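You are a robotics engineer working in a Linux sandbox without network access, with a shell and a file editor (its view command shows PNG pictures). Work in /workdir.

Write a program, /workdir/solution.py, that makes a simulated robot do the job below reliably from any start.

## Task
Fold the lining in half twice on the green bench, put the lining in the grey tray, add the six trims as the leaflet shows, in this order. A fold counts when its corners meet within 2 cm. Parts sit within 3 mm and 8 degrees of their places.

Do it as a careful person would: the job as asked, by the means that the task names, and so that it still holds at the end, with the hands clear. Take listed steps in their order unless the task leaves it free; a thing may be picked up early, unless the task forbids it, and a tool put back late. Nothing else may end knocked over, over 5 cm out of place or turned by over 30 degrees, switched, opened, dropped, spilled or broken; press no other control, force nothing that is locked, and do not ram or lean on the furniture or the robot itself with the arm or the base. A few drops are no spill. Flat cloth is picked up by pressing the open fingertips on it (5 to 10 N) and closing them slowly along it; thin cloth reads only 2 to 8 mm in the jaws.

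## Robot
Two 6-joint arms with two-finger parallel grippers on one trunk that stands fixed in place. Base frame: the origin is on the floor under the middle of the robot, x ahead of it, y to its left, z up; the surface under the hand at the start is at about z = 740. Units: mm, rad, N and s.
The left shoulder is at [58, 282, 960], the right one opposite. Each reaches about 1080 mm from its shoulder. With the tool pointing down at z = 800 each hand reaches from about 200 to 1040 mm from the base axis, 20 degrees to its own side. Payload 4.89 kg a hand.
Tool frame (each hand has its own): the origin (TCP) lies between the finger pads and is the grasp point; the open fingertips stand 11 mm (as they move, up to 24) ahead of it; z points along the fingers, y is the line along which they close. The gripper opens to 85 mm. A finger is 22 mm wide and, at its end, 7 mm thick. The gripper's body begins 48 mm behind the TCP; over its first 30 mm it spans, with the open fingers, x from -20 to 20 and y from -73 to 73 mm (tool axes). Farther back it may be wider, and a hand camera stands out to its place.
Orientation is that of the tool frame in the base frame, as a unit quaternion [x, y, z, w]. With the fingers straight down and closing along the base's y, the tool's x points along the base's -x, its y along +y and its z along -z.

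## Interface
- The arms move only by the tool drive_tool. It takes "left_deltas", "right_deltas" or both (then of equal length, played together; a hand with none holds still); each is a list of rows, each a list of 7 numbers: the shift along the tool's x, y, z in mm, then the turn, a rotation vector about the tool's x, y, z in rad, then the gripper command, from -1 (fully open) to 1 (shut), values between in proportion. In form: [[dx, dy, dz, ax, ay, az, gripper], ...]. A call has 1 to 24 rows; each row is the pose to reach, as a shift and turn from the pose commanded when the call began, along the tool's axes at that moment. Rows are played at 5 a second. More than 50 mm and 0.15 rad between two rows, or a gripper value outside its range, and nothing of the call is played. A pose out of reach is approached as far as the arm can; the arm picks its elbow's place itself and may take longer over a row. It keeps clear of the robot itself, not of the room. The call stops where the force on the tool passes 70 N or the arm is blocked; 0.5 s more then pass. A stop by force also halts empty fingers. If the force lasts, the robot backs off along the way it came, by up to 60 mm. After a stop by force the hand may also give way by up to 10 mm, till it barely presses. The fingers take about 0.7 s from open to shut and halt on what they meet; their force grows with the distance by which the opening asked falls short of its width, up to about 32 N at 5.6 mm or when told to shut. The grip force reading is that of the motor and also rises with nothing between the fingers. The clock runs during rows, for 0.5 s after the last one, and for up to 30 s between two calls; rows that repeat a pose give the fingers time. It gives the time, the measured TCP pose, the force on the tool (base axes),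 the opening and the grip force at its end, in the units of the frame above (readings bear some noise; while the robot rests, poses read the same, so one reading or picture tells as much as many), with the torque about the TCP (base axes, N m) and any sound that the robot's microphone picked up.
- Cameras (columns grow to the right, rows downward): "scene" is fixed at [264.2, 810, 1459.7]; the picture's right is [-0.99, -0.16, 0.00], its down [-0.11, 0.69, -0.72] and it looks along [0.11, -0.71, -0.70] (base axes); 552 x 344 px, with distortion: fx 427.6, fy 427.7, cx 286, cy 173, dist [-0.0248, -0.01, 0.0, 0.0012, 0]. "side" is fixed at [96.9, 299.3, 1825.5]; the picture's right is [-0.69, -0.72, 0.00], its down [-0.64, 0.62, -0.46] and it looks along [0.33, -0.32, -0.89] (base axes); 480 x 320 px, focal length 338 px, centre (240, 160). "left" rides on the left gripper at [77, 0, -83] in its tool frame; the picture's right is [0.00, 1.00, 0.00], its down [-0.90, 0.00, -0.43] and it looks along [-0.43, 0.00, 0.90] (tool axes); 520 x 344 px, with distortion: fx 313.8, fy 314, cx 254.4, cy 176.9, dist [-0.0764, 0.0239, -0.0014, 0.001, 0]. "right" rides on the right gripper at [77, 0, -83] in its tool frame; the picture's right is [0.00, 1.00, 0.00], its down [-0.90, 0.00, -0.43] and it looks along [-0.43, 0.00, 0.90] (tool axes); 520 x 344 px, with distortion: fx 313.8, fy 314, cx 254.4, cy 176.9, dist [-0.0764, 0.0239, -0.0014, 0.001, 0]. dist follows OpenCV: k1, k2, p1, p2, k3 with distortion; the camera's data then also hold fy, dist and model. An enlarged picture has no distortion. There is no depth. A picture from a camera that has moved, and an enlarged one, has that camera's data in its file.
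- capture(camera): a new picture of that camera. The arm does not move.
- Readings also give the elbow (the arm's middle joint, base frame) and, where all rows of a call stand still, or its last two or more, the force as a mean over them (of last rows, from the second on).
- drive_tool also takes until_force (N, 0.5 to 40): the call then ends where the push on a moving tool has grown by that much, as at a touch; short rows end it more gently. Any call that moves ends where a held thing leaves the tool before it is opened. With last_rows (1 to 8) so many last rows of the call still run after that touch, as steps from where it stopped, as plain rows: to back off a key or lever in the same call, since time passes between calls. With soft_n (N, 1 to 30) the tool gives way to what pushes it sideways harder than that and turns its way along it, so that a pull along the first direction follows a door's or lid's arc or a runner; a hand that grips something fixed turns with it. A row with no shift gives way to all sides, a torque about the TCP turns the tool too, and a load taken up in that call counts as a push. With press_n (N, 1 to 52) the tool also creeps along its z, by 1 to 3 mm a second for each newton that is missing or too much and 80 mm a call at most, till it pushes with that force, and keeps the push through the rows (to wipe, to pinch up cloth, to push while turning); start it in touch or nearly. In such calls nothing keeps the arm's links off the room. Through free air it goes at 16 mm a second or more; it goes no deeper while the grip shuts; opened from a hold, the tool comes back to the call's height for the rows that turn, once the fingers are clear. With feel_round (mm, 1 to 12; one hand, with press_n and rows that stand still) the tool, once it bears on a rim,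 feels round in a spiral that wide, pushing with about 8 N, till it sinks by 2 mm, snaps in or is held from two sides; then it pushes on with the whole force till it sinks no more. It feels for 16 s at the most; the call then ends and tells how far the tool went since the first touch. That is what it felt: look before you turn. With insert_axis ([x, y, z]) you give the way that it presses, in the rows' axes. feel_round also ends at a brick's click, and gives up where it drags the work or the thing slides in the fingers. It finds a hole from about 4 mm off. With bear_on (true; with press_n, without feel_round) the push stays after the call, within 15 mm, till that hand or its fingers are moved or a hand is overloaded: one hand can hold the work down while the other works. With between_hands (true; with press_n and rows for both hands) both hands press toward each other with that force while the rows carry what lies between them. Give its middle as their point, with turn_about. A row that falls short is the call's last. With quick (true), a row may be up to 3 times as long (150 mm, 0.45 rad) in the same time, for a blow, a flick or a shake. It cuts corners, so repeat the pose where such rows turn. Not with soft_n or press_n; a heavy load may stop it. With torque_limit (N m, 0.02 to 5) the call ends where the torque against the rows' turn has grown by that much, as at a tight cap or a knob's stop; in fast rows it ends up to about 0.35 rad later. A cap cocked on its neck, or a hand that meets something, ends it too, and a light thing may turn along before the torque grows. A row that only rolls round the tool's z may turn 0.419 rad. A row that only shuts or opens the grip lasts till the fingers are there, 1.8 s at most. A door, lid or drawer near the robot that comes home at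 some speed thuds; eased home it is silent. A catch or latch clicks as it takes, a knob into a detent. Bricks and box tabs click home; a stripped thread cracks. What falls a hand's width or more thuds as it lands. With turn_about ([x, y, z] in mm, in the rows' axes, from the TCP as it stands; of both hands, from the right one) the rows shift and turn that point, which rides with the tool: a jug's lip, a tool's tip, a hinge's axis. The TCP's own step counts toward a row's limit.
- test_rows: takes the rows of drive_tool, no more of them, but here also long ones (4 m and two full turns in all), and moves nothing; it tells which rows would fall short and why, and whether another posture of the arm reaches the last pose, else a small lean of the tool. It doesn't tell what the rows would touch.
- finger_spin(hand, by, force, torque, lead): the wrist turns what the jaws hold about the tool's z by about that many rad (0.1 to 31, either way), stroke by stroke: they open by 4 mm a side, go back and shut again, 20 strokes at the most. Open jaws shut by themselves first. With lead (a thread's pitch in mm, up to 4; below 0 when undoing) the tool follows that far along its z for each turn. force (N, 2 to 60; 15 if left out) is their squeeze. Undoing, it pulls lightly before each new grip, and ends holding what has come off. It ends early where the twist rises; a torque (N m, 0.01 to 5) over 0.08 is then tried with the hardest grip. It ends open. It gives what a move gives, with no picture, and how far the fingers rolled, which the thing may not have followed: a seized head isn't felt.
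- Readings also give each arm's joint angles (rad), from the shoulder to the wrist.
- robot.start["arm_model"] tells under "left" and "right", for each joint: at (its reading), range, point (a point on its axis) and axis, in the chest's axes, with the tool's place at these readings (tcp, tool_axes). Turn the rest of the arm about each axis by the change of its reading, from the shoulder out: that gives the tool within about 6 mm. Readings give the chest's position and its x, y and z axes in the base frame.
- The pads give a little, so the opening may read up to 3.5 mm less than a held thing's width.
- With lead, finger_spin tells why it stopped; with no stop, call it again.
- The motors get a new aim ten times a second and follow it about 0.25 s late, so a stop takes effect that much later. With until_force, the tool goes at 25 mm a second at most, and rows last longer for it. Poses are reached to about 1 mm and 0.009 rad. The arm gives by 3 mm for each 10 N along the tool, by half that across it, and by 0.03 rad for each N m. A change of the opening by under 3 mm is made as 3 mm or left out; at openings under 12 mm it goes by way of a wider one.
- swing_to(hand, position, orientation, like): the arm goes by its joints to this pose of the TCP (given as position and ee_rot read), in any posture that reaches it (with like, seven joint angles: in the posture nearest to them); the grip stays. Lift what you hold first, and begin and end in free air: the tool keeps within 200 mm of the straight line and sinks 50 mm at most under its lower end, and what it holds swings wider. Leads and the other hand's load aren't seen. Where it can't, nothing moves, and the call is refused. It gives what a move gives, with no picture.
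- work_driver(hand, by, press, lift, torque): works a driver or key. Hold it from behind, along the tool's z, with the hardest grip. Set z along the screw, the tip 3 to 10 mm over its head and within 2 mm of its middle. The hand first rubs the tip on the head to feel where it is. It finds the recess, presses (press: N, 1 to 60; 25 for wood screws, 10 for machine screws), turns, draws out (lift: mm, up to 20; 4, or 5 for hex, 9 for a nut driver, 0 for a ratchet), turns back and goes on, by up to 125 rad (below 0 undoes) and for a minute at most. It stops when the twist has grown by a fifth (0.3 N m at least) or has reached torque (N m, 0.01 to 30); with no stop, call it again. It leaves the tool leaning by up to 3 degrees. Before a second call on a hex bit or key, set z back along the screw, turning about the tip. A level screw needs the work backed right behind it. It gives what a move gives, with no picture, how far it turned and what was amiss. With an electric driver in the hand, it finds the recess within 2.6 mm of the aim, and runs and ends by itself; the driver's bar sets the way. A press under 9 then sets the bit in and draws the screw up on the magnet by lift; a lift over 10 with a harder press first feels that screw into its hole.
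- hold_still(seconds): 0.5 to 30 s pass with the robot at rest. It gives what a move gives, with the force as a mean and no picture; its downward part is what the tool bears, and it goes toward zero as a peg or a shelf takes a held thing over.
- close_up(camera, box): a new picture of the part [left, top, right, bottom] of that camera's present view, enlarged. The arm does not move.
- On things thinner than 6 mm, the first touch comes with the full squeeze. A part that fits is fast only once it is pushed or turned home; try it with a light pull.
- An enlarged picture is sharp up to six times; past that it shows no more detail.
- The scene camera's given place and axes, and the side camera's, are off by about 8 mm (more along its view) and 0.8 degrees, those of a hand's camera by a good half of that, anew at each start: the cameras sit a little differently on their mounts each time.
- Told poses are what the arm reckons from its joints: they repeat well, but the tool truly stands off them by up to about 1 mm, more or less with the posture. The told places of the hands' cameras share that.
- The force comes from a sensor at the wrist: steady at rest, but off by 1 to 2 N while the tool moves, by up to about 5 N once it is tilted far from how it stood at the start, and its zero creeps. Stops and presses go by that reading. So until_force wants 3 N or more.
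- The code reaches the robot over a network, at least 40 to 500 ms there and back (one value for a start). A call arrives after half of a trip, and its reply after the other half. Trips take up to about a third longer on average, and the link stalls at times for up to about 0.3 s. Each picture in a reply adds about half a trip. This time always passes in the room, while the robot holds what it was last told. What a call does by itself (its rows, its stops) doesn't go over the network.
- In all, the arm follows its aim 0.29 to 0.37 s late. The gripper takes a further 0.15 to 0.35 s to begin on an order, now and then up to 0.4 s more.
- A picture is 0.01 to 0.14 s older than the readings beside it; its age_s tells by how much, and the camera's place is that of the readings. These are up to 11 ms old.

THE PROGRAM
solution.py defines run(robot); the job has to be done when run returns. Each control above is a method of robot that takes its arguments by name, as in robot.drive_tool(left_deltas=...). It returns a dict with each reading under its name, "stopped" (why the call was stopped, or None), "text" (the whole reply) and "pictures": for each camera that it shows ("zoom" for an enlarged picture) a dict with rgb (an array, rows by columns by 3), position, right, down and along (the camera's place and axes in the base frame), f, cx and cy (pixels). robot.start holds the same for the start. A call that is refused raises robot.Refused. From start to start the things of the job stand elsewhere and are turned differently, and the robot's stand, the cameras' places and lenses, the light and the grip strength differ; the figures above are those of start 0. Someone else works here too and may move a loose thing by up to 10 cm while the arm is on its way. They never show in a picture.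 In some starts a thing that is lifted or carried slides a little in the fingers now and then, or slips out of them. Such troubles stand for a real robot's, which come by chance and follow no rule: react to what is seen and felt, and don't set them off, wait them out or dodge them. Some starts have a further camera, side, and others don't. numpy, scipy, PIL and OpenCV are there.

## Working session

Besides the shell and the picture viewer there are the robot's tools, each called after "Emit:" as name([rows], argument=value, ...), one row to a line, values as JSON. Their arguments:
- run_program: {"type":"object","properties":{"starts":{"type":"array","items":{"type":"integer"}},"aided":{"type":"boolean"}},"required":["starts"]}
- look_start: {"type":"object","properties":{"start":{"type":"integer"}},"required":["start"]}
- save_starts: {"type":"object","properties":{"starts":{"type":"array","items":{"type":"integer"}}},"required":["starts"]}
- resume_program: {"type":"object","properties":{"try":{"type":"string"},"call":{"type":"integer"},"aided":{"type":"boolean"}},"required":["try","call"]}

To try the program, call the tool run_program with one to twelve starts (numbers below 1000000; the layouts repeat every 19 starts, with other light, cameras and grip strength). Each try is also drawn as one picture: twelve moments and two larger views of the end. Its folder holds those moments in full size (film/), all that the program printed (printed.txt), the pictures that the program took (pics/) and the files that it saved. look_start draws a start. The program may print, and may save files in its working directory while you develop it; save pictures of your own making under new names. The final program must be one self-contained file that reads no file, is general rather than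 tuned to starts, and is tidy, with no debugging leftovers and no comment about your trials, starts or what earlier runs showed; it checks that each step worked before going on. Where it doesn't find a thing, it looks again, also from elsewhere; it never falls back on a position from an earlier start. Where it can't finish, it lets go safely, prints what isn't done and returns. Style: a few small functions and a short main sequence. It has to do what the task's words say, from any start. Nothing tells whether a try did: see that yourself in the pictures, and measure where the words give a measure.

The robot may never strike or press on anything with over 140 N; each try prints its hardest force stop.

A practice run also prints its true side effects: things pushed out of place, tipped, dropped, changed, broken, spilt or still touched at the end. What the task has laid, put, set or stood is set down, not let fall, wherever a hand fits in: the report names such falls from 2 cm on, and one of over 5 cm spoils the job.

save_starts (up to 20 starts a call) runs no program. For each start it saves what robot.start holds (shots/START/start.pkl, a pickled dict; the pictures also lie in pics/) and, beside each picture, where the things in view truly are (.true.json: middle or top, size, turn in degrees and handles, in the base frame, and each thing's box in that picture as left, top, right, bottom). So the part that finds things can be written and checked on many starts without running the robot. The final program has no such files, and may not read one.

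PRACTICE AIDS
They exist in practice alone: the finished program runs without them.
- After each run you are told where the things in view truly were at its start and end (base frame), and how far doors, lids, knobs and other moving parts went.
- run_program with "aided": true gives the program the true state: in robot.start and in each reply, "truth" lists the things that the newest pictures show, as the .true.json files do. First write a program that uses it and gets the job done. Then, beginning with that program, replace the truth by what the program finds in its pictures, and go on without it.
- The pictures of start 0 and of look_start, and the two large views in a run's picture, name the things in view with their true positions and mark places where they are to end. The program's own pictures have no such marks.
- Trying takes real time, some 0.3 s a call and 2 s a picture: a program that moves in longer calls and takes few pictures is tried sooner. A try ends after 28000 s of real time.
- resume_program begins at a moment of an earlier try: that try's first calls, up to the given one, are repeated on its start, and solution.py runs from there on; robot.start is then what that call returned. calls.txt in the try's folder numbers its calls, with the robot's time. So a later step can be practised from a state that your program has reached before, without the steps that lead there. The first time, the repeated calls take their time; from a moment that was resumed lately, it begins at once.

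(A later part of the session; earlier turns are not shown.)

```bash
cd /workdir; ls -R runs/002_start0 | head -80; cat runs/002_start0/calls.txt; cd runs/002_start0; python3 -c "
import cv2,numpy as np
ims=[cv2.imread(f'leaf{i}.png') for i in range(4)]
cv2.imwrite('/workdir/tmp/a.png',np.vstack([np.hstack(ims[:2]),np.hstack(ims[2:])]))
ims=[cv2.imread(f'{n}.png') for n in ['lining','board','tray','tray2']]
cv2.imwrite('/workdir/tmp/b.png',cv2.resize(np.vstack([np.hstack(ims[:2]),np.hstack(ims[2:])]),None,fx=1.5,fy=1.5))
"
```

```text
runs/002_start0:
board.pkl
board.png
calls.txt
film
film.png
leaf.pkl
leaf.png
leaf0.pkl
leaf0.png
leaf1.pkl
leaf1.png
leaf2.pkl
leaf2.png
leaf3.pkl
leaf3.png
lining.pkl
lining.png
pics
printed.txt
solution.py
tray.pkl
tray.png
tray2.pkl
tray2.png

runs/002_start0/film:
00_0s.png
01_0s.png
02_7s.png
03_7s.png
04_7s.png
05_13s.png
06_13s.png
07_13s.png
08_13s.png
09_13s.png
10_13s.png
11_13s.png

runs/002_start0/pics:
000_left.json
000_left.png
000_right.json
000_right.png
000_scene.json
000_scene.png
000_side.json
000_side.png
003_right.json
003_right.png
004_zoom.json
004_zoom.png
005_zoom.json
005_zoom.png
006_zoom.json
006_zoom.png
007_zoom.json
007_zoom.png
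010_right.json
010_right.png
012_left.json
012_left.png
014_left.json
014_left.png
017_left.json
017_left.png
018_scene.json
018_scene.png
1 2.0 s drive_tool
2 3.9 s drive_tool
3 4.0 s capture
4 4.2 s close_up
5 4.3 s close_up
6 4.5 s close_up
7 4.6 s close_up
8 7.3 s drive_tool
9 7.4 s capture
10 9.0 s drive_tool
11 9.1 s capture
12 11.0 s drive_tool
13 11.1 s capture
14 12.7 s drive_tool
15 12.8 s capture
16 12.9 s capture
```

View /workdir/tmp/a.png

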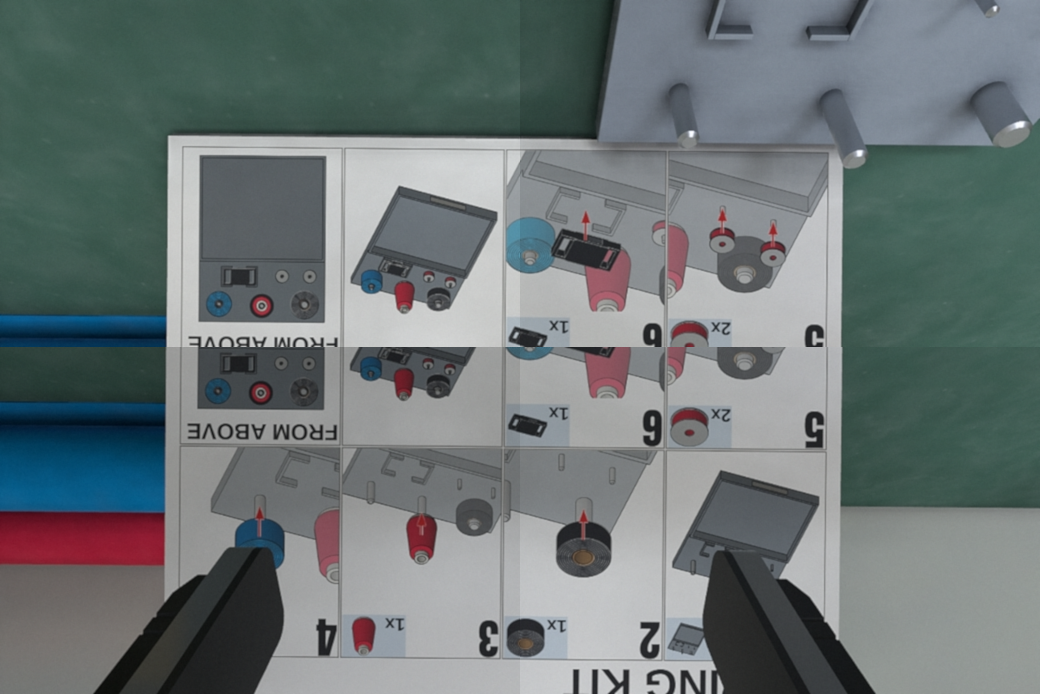

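View /workdir/tmp/b.png

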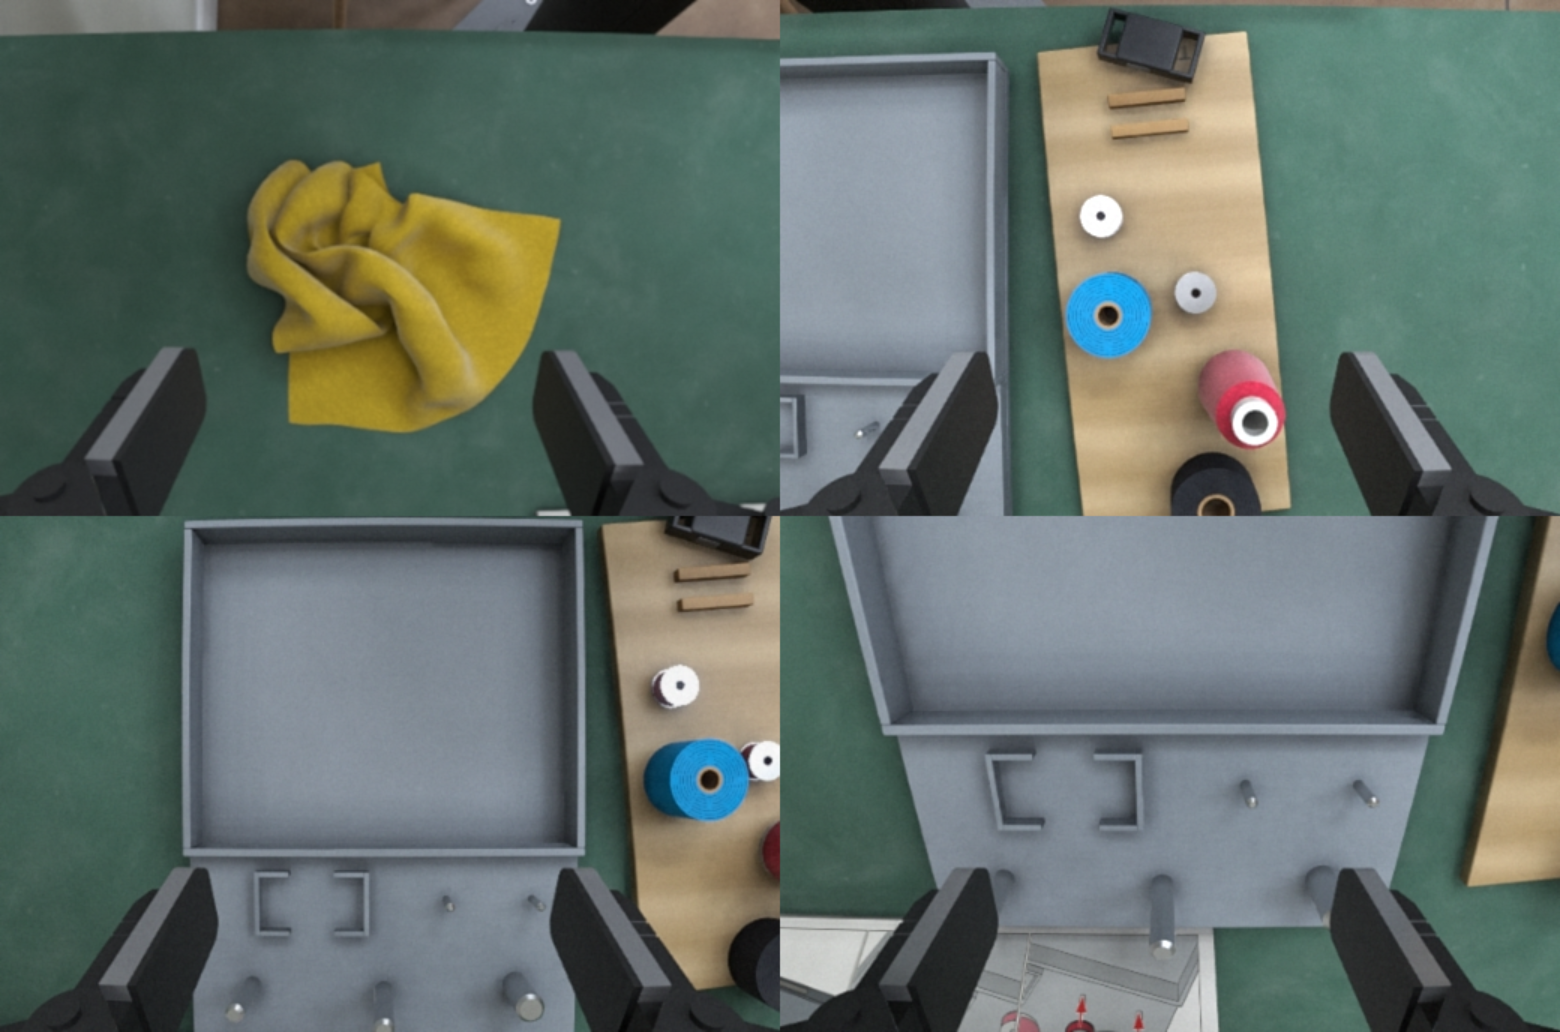

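View /workdir/runs/002_start0/film.png

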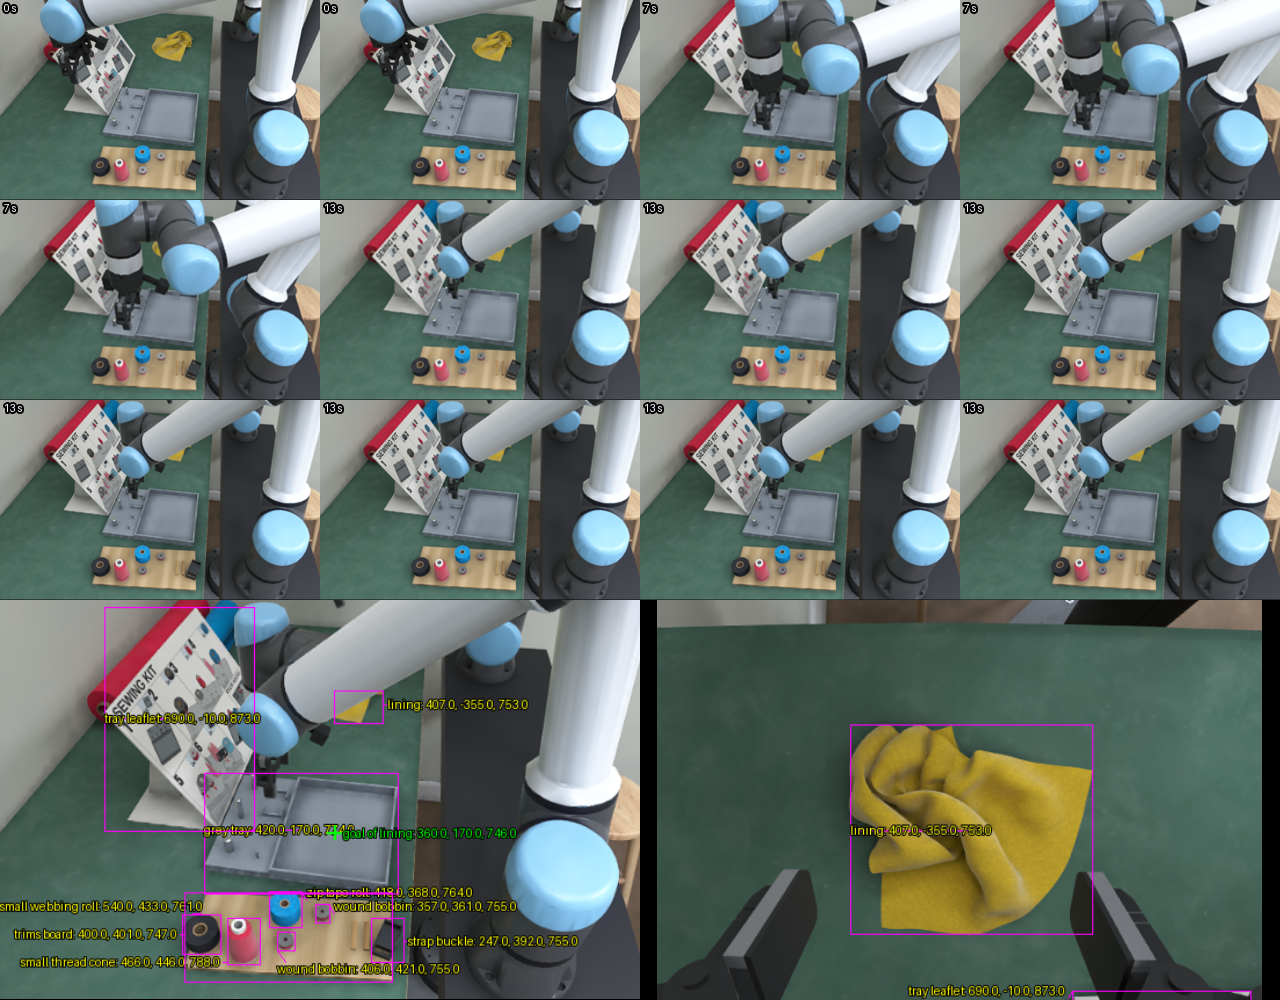

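```bash
cd /workdir; cat > dev/base0.py <<'E'
import numpy as np, cv2, pickle, time
from scipy.spatial.transform import Rotation as Rot
np.set_printoptions(precision=1, suppress=True, linewidth=150)
DOWN = np.diag([-1., 1., -1.])
def rz(a): return Rot.from_euler('z', a, degrees=True).as_matrix()
def ry(a): return Rot.from_euler('y', a, degrees=True).as_matrix()
def rx(a): return Rot.from_euler('x', a, degrees=True).as_matrix()
def G(mm): return float(np.clip(1 - 2 * mm / 85., -1, 1))
class Bot:
    def __init__(s, robot):
        s.r = robot; s.last = robot.start
        s.grip = {h: (1. if s.last[h+'_finger_gap'] < 12 else G(s.last[h+'_finger_gap'])) for h in ('left','right')}
        s.n = 0; s.t0 = time.time()
    def pose(s, h):
        return np.array(s.last[h + '_position'], float), Rot.from_quat(s.last[h + '_ee_rot']).as_matrix()
    def path(s, step=40, astep=0.14, **kw):
        """left=[(p,R,g),...], right=[...] equal length"""
        W = {h: kw.pop(h) for h in ('left', 'right') if h in kw}
        cur = {h: s.pose(h) + (s.grip[h],) for h in W}
        base = {h: s.pose(h) for h in W}
        seq = {h: [] for h in W}
        for k in range(len(next(iter(W.values())))):
            n = 1; seg = {}
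            for h in W:
                w = tuple(W[h][k]) + (None,) * (3 - len(W[h][k]))
                p0, R0, g0 = cur[h]
                p = p0 if w[0] is None else np.array(w[0], float); R = R0 if w[1] is None else w[1]; g = g0 if w[2] is None else w[2]
                v = Rot.from_matrix(R0.T @ R).as_rotvec()
                n = max(n, int(np.ceil(np.linalg.norm(p - p0) / step)), int(np.ceil(np.linalg.norm(v) / astep)))
                seg[h] = (p0, R0, p, v, g); cur[h] = (p, R, g)
            for h, (p0, R0, p, v, g) in seg.items():
                seq[h] += [(p0 + (p - p0) * i / n, R0 @ Rot.from_rotvec(v * i / n).as_matrix(), g) for i in range(1, n + 1)]
        N = len(next(iter(seq.values())))
        for a in range(0, N, 24):
            args = {}
            for h in W:
                p0, R0 = base[h]
                args[h + '_deltas'] = [[float(x) for x in list(R0.T @ (p - p0)) + list(Rot.from_matrix(R0.T @ R).as_rotvec()) + [g]] for p, R, g in seq[h][a:a + 24]]
                base[h] = seq[h][a:a + 24][-1][:2]; s.grip[h] = seq[h][a:a + 24][-1][2]
            s.last = s.r.drive_tool(**args, **kw)
            if s.last['stopped']:
                print('stopped:', s.last['stopped']); break
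        return s.last
    def go(s, h, p=None, R=None, g=None, **kw):
        return s.path(**{h: [(p, R, g)]}, **kw)
    def rows(s, h, gs, **kw):
        s.last = s.r.drive_tool(**{h + '_deltas': [[0, 0, 0, 0, 0, 0, float(g)] for g in gs]}, **kw); s.grip[h] = float(gs[-1])
        if s.last['stopped']: print('stopped:', s.last['stopped'])
        return s.last
    def st(s, tag, hs=('left', 'right')):
        print(f"[{s.last['clock']:.1f} real {time.time()-s.t0:.0f}] {tag}:", *[f"{h[0]} p{np.array(s.last[h+'_position'])} F{np.array(s.last[h+'_wrist_force'])} gap {s.last[h+'_finger_gap']} gf {s.last[h+'_grip_force']} |" for h in hs])
    def shot(s, cam, name, box=None):
        r = s.r.capture(camera=cam) if box is None else s.r.close_up(camera=cam, box=box)
        p = r['pictures'][cam if box is None else 'zoom']
        s.n += 1
        cv2.imwrite(f's{s.n:02d}_{name}.png', p['rgb'][:, :, ::-1])
        pickle.dump(r, open(f's{s.n:02d}_{name}.pkl', 'wb'))
        s.truth = r.get('truth')
        l = s.lining()
        if l: print('   ', name, 'own', l['own_corners'], 'open', l['lies_open'], 'top', l['top_z'], {k:v for k,v in l.items() if k not in ('own_corners','lies_open','top_z','corners','name','box','centre')})
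        return p
    def lining(s):
        T = s.truth
        if isinstance(T, dict): T = T.get('things')
        for t in T or []:
            if t['name'] == 'lining': return t
    def pinch(s, h, xy, yaw, open_mm=40, f=7):
        R = rz(yaw) @ DOWN
        s.go(h, [xy[0], xy[1], 830], R, G(open_mm))
        s.go(h, [xy[0], xy[1], 770], R)
        s.rows(h, [G(open_mm)] * 6, press_n=f); s.st('pressed', [h])
        s.rows(h, list(np.linspace(G(open_mm), 1, 10)) + [1] * 3, press_n=f); s.st('closed', [h])
E
cat > dev/e2.py <<'E'
def run(robot):
    b = Bot(robot)
    print(type(robot.start['truth']), robot.start['truth'])
    b.path(left=[([420, 100, 1000], DOWN)], right=[([500, -400, 1000], DOWN)])
    b.pinch('right', [502, -397], 0)
    b.shot('right', 'r_pinch')
    b.go('right', [502, -500, 800]); b.st('lift')
    b.shot('right', 'r_lift'); b.shot('scene', 'sc')
    c = np.array(b.lining()['own_corners'][2])
    b.go('left', [c[0]+15, c[1]-20, 950], rz(-30)@DOWN)
    b.pinch('left', [c[0]+15, c[1]-20], -30)
    b.shot('left', 'l_pinch')
    b.path(left=[([c[0]+15, c[1]-20, 850],), ([450, -180, 1100], rz(-30)@DOWN)], right=[([502, -500, 850],), ([450, -420, 1100],)]); b.st('up')
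    b.shot('scene', 'sc'); b.shot('side', 'si'); b.shot('right', 'r')
    for y in range(-430, -540, -10):
        b.go('right', [450, y, 1100]); b.st('stretch')
        if abs(b.last['right_wrist_force'][1]) > 3: break
    b.shot('scene', 'sc'); b.shot('side', 'si'); b.shot('right', 'r')
E
cat dev/base0.py dev/e2.py > solution.py; cat > tmp/sheet.py <<'E'
import sys,glob,cv2,numpy as np,os
d=sys.argv[1]
if not os.path.isdir(d): d=sorted(glob.glob(f'/workdir/runs/{d}*'))[-1]
pat=sys.argv[2] if len(sys.argv)>2 else 's*.png'
fs=sorted(glob.glob(os.path.join(d,pat)))
a=int(sys.argv[3]) if len(sys.argv)>3 else 0
b=int(sys.argv[4]) if len(sys.argv)>4 else a+12
nc=int(sys.argv[5]) if len(sys.argv)>5 else 3
print(len(fs))
fs=fs[a:b]; ims=[]
W=1560//nc; H=int(W*344/520)
for f in fs:
    im=cv2.imread(f); k=min(W/im.shape[1],H/im.shape[0]); im=cv2.resize(im,None,fx=k,fy=k,interpolation=cv2.INTER_AREA if k<1 else cv2.INTER_CUBIC)
    c=np.zeros((H,W,3),np.uint8); c[:im.shape[0],:im.shape[1]]=im[:H,:W]
    cv2.putText(c,os.path.basename(f)[:-4],(4,16),0,0.5,(0,255,255),1); ims.append(c)
while len(ims)%nc: ims.append(ims[0]*0)
cv2.imwrite('/workdir/tmp/a.png',np.vstack([np.hstack(ims[i:i+nc]) for i in range(0,len(ims),nc)]))
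E
```

```text
(no output)
```

Emit:
run_program(starts=[0], aided=true)

```text
start 0: the program ran to its end; ended at 44 s after 33 calls; force stops 0; side effects: lining is still touched; picture: runs/003_start0/film.png
truly, at the start (base frame, mm): lining middle [407.0, -355.0, 753.0], its own corners [[380.0, -401.0, 741.0], [317.0, -346.0, 741.0], [361.0, -203.0, 741.0], [522.0, -417.0, 741.0]], 38% lying open; green bench top [620.0, 125.0, 740.0], turned 90.0 degrees; grey tray top [360.0, 170.0, 746.0], turned -90.0 degrees; small webbing roll middle [540.0, 433.0, 761.0], turned -9.0 degrees; small thread cone middle [466.0, 446.0, 788.0], turned -84.0 degrees; zip tape roll middle [418.0, 368.0, 764.0], turned -84.0 degrees; wound bobbin middle [406.0, 421.0, 755.0], turned 35.0 degrees; wound bobbin middle [357.0, 361.0, 755.0], turned -50.0 degrees; strap buckle middle [247.0, 392.0, 755.0], turned 75.0 degrees; tray leaflet middle [690.0, -10.0, 873.0], turned -90.0 degrees; grey tray middle [420.0, 170.0, 774.0], turned -90.0 degrees; trims board middle [400.0, 401.0, 747.0], turned -84.0 degrees; roll of pouch cloth middle [854.0, -400.0, 782.0], turned -180.0 degrees
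truly, at the end (base frame, mm): lining middle [428.0, -520.0, 885.0], its own corners [[452.0, -560.0, 825.0], [384.0, -417.0, 741.0], [474.0, -581.0, 797.0], [469.0, -530.0, 1076.0]], 20% lying open; green bench top [620.0, 125.0, 740.0], turned 90.0 degrees; grey tray top [360.0, 170.0, 746.0], turned -90.0 degrees; small webbing roll middle [540.0, 433.0, 761.0], turned -9.0 degrees; small thread cone middle [466.0, 446.0, 788.0], turned -84.0 degrees; zip tape roll middle [418.0, 368.0, 764.0], turned -84.0 degrees; wound bobbin middle [406.0, 421.0, 755.0], turned 35.0 degrees; wound bobbin middle [357.0, 361.0, 755.0], turned -50.0 degrees; strap buckle middle [247.0, 392.0, 755.0], turned 75.0 degrees; tray leaflet middle [690.0, -10.0, 873.0], turned -90.0 degrees
-0.5] gap 0.0 gf 25.7 | r p[ 449.1 -419.8 1099.2] F[ 0.3 -0.1 -0.4] gap 1.9 gf 13.0 |
    sc own [[466.0, -444.0, 828.0], [369.0, -324.0, 741.0], [484.0, -443.0, 795.0], [467.0, -419.0, 1075.0]] open 0.17 top 1089.0 {}
    si own [[466.0, -452.0, 829.0], [368.0, -325.0, 741.0], [481.0, -464.0, 797.0], [467.0, -419.0, 1075.0]] open 0.18 top 1089.0 {}
    r own [[470.0, -462.0, 830.0], [367.0, -327.0, 741.0], [483.0, -478.0, 800.0], [467.0, -419.0, 1075.0]] open 0.19 top 1089.0 {}
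[34.6 real 82] stretch: l p[ 450.5 -180.3 1096.9] F[ 0.1 -0.1 -0.1] gap 0.0 gf 25.4 | r p[ 449.4 -430.4 1100.6] F[-0.3  0.6 -0.4] gap 1.9 gf 13.4 |
[35.5 real 84] stretch: l p[ 450.5 -180.3 1096.9] F[ 0.2 -0.3 -0.2] gap 0.0 gf 25.5 | r p[ 449.8 -439.6 1100.4] F[ 0.3  0.3 -0.2] gap 1.9 gf 12.8 |
[36.4 real 86] stretch: l p[ 450.6 -180.3 1096.9] F[ 0.2 -0.2 -0.1] gap 0.0 gf 25.9 | r p[ 450.5 -450.3 1099.3] F[0.  0.3 0.2] gap 1.9 gf 13.2 |
[37.3 real 88] stretch: l p[ 450.6 -180.3 1096.9] F[ 0.3 -0.1 -0.2] gap 0.0 gf 25.9 | r p[ 449.8 -460.1 1100.4] F[ 0.   0.3 -0.2] gap 1.9 gf 13.2 |
[38.2 real 91] stretch: l p[ 450.6 -180.3 1096.9] F[ 0.1 -0.2 -0.2] gap 0.0 gf 25.8 | r p[ 450.  -469.5 1100.1] F[-0.1  0.1  0.1] gap 1.9 gf 13.2 |
[39.1 real 93] stretch: l p[ 450.5 -180.3 1096.9] F[ 0.1 -0.3 -0.1] gap 0.0 gf 25.3 | r p[ 449.9 -480.2 1100.2] F[0.2 0.5 0. ] gap 1.9 gf 13.1 |
[40.0 real 95] stretch: l p[ 450.5 -180.3 1096.9] F[ 0.2 -0.3 -0.3] gap 0.0 gf 25.6 | r p[ 450.1 -489.7 1100. ] F[-0.2  0.4 -0.1] gap 1.9 gf 13.1 |
[40.9 real 97] stretch: l p[ 450.6 -180.2 1096.9] F[ 0.2 -0.2  0.1] gap 0.0 gf 26.0 | r p[ 449.6 -500.2 1100. ] F[-0.1  0.9  0.1] gap 1.9 gf 13.0 |
[41.8 real 99] stretch: l p[ 450.6 -180.3 1096.9] F[ 0.  -0.1 -0.1] gap 0.0 gf 25.5 | r p[ 450.2 -509.9 1100. ] F[-0.2  0.5 -0.1] gap 1.9 gf 13.3 |
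[42.7 real 101] stretch: l p[ 450.5 -180.2 1096.9] F[ 0.  -0.2  0. ] gap 0.0 gf 25.7 | r p[ 450.4 -520.2 1100. ] F[ 0.   0.3 -0.3] gap 1.9 gf 12.9 |
[43.6 real 103] stretch: l p[ 450.5 -180.2 1096.9] F[ 0.1 -0.1  0. ] gap 0.0 gf 25.4 | r p[ 450. -530. 1100.] F[ 0.   0.6 -0.2] gap 1.9 gf 13.7 |
    sc own [[458.0, -570.0, 826.0], [383.0, -416.0, 741.0], [476.0, -597.0, 801.0], [469.0, -530.0, 1076.0]] open 0.2 top 1089.0 {}
    si own [[456.0, -568.0, 826.0], [384.0, -417.0, 741.0], [471.0, -596.0, 801.0], [469.0, -530.0, 1076.0]] open 0.2 top 1089.0 {}
    r own [[453.0, -563.0, 825.0], [384.0, -417.0, 741.0], [474.0, -586.0, 798.0], [469.0, -530.0, 1076.0]] open 0.2 top 1089.0 {}
```

```bash
cd /workdir; sed -n 2,16p runs/003_start0/printed.txt | cut -c1-220; python3 tmp/sheet.py 003
```

```text
[7.4 real 7] pressed: r p[ 502.5 -396.9  763.1] F[-2.  -0.3  8.4] gap 40.5 gf 0.8 |
[15.9 real 27] closed: r p[ 502.2 -396.7  765.1] F[0.3 0.  1.2] gap 1.9 gf 12.9 |
    r_pinch own [[380.0, -401.0, 741.0], [317.0, -346.0, 741.0], [373.0, -201.0, 741.0], [521.0, -396.0, 741.0]] open 0.37 top 790.0 {}
[18.2 real 35] lift: l p[ 420.3  100.  1000.6] F[-0.7 -0.2 -0.3] gap 85.3 gf 0.1 | r p[ 503.2 -499.1  798.5] F[-0.2  0.5  0. ] gap 1.9 gf 13.1 |
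    r_lift own [[372.0, -410.0, 741.0], [317.0, -345.0, 741.0], [501.0, -234.0, 741.0], [522.0, -499.0, 774.0]] open 0.46 top 789.0 {}
    sc own [[372.0, -410.0, 741.0], [317.0, -345.0, 741.0], [501.0, -234.0, 741.0], [522.0, -499.0, 774.0]] open 0.46 top 789.0 {}
[26.3 real 57] pressed: l p[ 516.4 -254.8  763.3] F[-0.5  0.6  6.6] gap 40.8 gf 0.6 |
[30.4 real 67] closed: l p[ 516.4 -255.1  765.2] F[-1.  -1.   6.8] gap 0.0 gf 25.8 |
    l_pinch own [[372.0, -410.0, 741.0], [317.0, -345.0, 741.0], [507.0, -232.0, 741.0], [522.0, -499.0, 774.0]] open 0.45 top 789.0 {}
[33.2 real 78] up: l p[ 451.3 -180.9 1096. ] F[ 0.  -0.5 -0.5] gap 0.0 gf 25.7 | r p[ 449.1 -419.8 1099.2] F[ 0.3 -0.1 -0.4] gap 1.9 gf 13.0 |
    sc own [[466.0, -444.0, 828.0], [369.0, -324.0, 741.0], [484.0, -443.0, 795.0], [467.0, -419.0, 1075.0]] open 0.17 top 1089.0 {}
    si own [[466.0, -452.0, 829.0], [368.0, -325.0, 741.0], [481.0, -464.0, 797.0], [467.0, -419.0, 1075.0]] open 0.18 top 1089.0 {}
    r own [[470.0, -462.0, 830.0], [367.0, -327.0, 741.0], [483.0, -478.0, 800.0], [467.0, -419.0, 1075.0]] open 0.19 top 1089.0 {}
[34.6 real 82] stretch: l p[ 450.5 -180.3 1096.9] F[ 0.1 -0.1 -0.1] gap 0.0 gf 25.4 | r p[ 449.4 -430.4 1100.6] F[-0.3  0.6 -0.4] gap 1.9 gf 13.4 |
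[35.5 real 84] stretch: l p[ 450.5 -180.3 1096.9] F[ 0.2 -0.3 -0.2] gap 0.0 gf 25.5 | r p[ 449.8 -439.6 1100.4] F[ 0.3  0.3 -0.2] gap 1.9 gf 12.8 |
10
```

View /workdir/tmp/a.png

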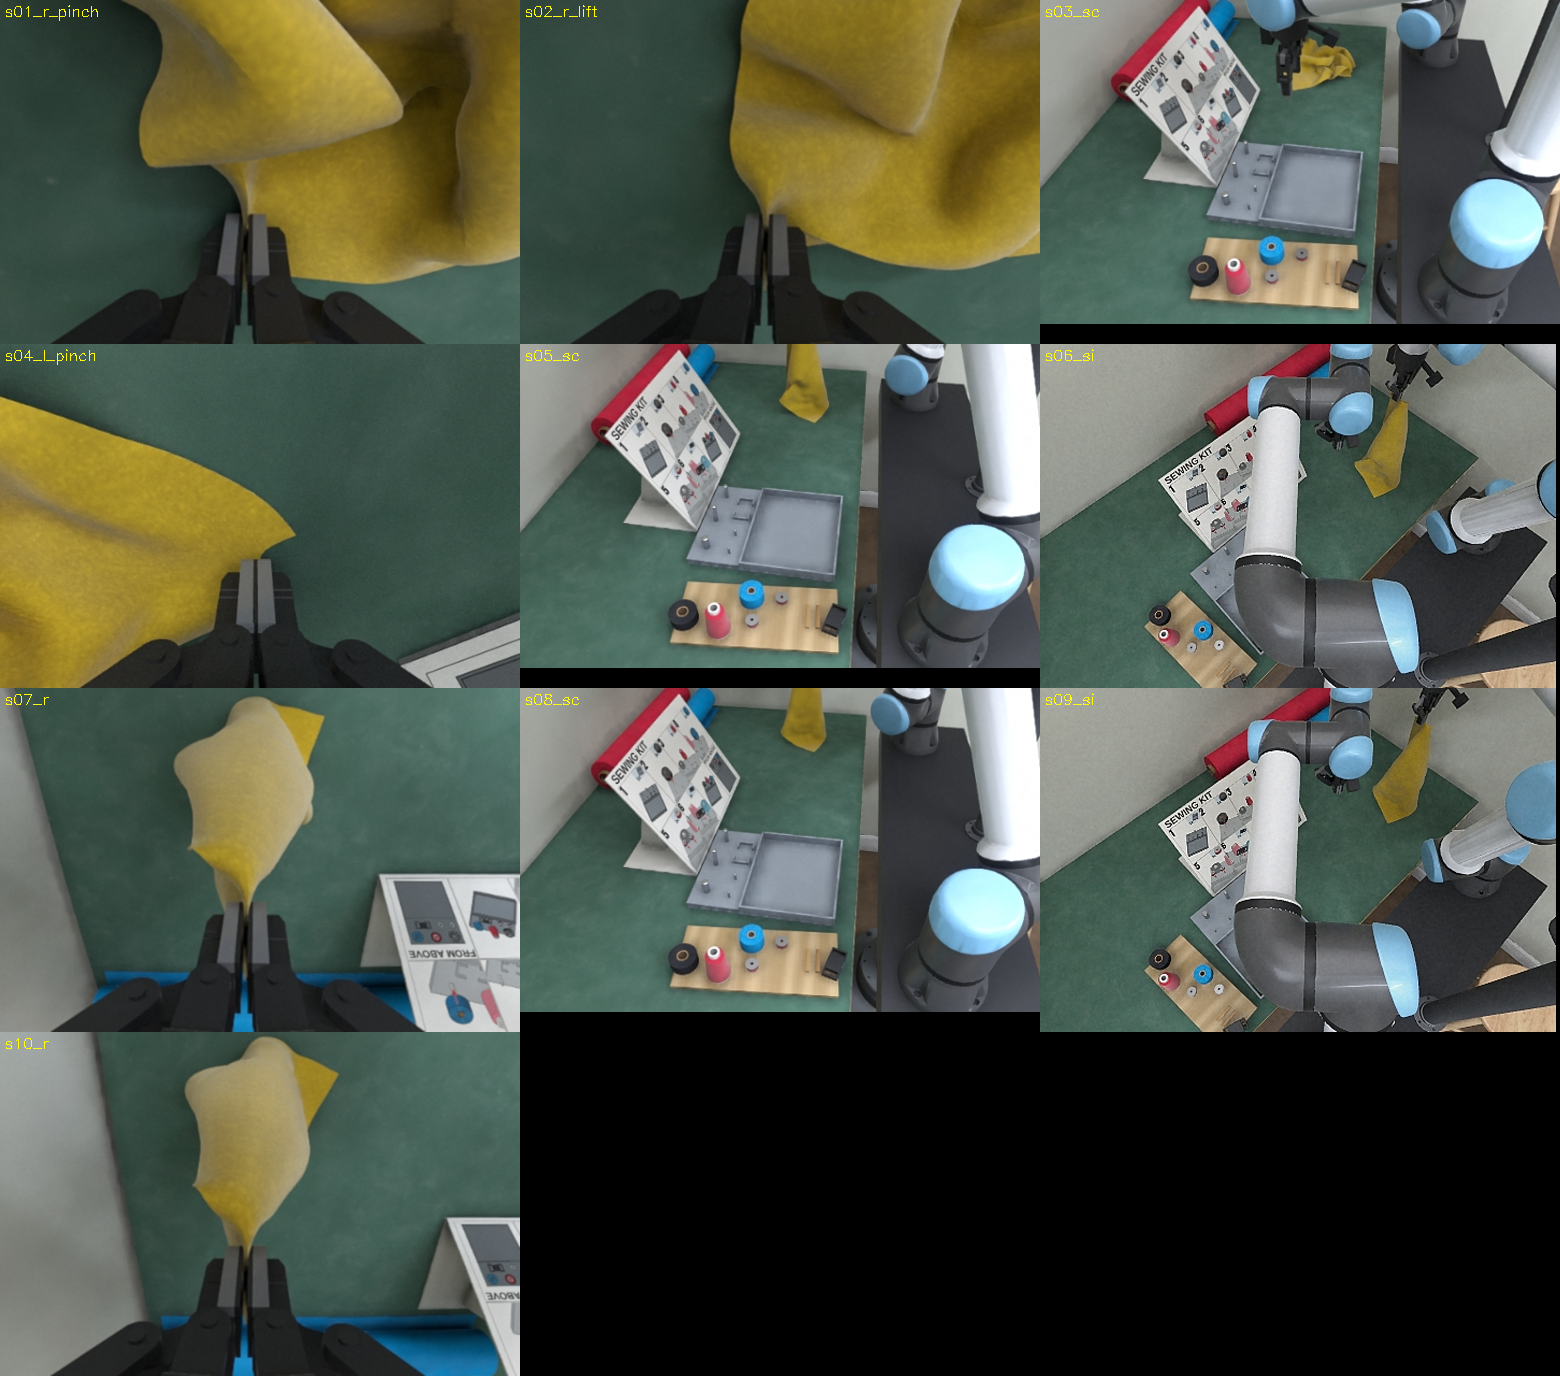

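```bash
cd /workdir; python3 -c "import mujoco" ; python3 -c "import numba"; python3 -c "import matplotlib; print('mpl')"; which gcc g++ cc; cat >> dev/base0.py <<'E'

def project(pic, P):
    q = (np.asarray(P, float) - pic['position']) @ np.array([pic['right'], pic['down'], pic['along']]).T
    x, y = q[..., 0] / q[..., 2], q[..., 1] / q[..., 2]
    k1, k2, p1, p2, k3 = pic.get('dist', np.zeros(5))
    r2 = np.minimum(x * x + y * y, 2.); s = 1 + r2 * (k1 + r2 * (k2 + r2 * k3))
    xd = x * s + 2 * p1 * x * y + p2 * (r2 + 2 * x * x); yd = y * s + p1 * (r2 + 2 * y * y) + 2 * p2 * x * y
    return np.stack([pic['f'] * xd + pic['cx'], pic.get('fy', pic['f']) * yd + pic['cy']], -1)
def ortho(pic, x0, x1, y0, y1, z=741., res=1.):
    X, Y = np.meshgrid(np.arange(x0, x1, res), np.arange(y0, y1, res), indexing='ij')
    uv = project(pic, np.stack([X, Y, np.full_like(X, z)], -1)).astype(np.float32)
    return cv2.remap(pic['rgb'], uv[..., 0], uv[..., 1], cv2.INTER_CUBIC)
def yellow(rgb):
    hsv = cv2.cvtColor(cv2.GaussianBlur(rgb, (0, 0), 0.8), cv2.COLOR_RGB2HSV)
    m = ((hsv[..., 0] > 14) & (hsv[..., 0] < 38) & (hsv[..., 1] > 100)).astype(np.uint8)
    n, lab, st, _ = cv2.connectedComponentsWithStats(m)
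    return (lab == 1 + np.argmax(st[1:, 4])).astype(np.uint8) if n > 1 else m
def top(b, h, xy, name, H=470):
    R = ry(25.5) @ DOWN
    b.go(h, np.array([xy[0] + 40, xy[1], 741 + H]) - R @ [77, 0, -83], R, -1)
    pic = b.shot(h, name)
    o = ortho(pic, 150, 750, -750, 100)
    m = yellow(o)
    c = max(cv2.findContours(m, cv2.RETR_EXTERNAL, cv2.CHAIN_APPROX_NONE)[0], key=len)[:, 0, ::-1] + [150., -750.]
    return c
def corner_frame(c, p):
    i = np.argmin(np.linalg.norm(c - p[:2], axis=1))
    a, d = c[(i + 30) % len(c)] - c[i], c[(i - 30) % len(c)] - c[i]
    return c[i], a / np.linalg.norm(a), d / np.linalg.norm(d)
def wrap(a, lo=-90): return (a - lo) % 180 + lo
E
cat > dev/e3.py <<'E'
def run(robot):
    b = Bot(robot)
    b.go('left', [420, 100, 1050], DOWN)
    b.shot('scene', 'sc')
    c = top(b, 'right', b.lining()['centre'], 'top')
    own = np.array(b.lining()['own_corners'])
    p, e1, e2 = corner_frame(c, own[3]); bis = (e1 + e2) / np.linalg.norm(e1 + e2)
    print(p, e1, e2)
    q = own[3, :2] + 32 * bis
    b.pinch('right', q, wrap(np.degrees(np.arctan2(bis[1], bis[0]))), 30)
    b.shot('right', 'r_pinch')
    b.path(right=[([q[0], q[1], 800],), ([q[0], q[1], 1200],)]); b.st('lift')
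    b.r.hold_still(seconds=2)
    b.shot('right', 'r_lift'); b.shot('scene', 'sc')
    b.path(right=[([420, -100, 1200], DOWN), ([420, -100, 1120],), ([420, -550, 775],)], step=25); b.st('lay')
    b.shot('scene', 'sc')
    b.go('right', g=G(40)); b.go('right', [420, -550, 900])
    c = top(b, 'right', [420, -350], 'top')
E
cat dev/base0.py dev/e3.py > solution.py
```

```text
Traceback (most recent call last):
  File "<string>", line 1, in <module>
    import numba
ModuleNotFoundError: No module named 'numba'
Traceback (most recent call last):
  File "<string>", line 1, in <module>
    import matplotlib; print('mpl')
    ^^^^^^^^^^^^^^^^^
ModuleNotFoundError: No module named 'matplotlib'
which: no gcc in (/usr/local/sbin:/usr/local/bin:/usr/sbin:/usr/bin:/sbin:/bin)
which: no g++ in (/usr/local/sbin:/usr/local/bin:/usr/sbin:/usr/bin:/sbin:/bin)
which: no cc in (/usr/local/sbin:/usr/local/bin:/usr/sbin:/usr/bin:/sbin:/bin)
```

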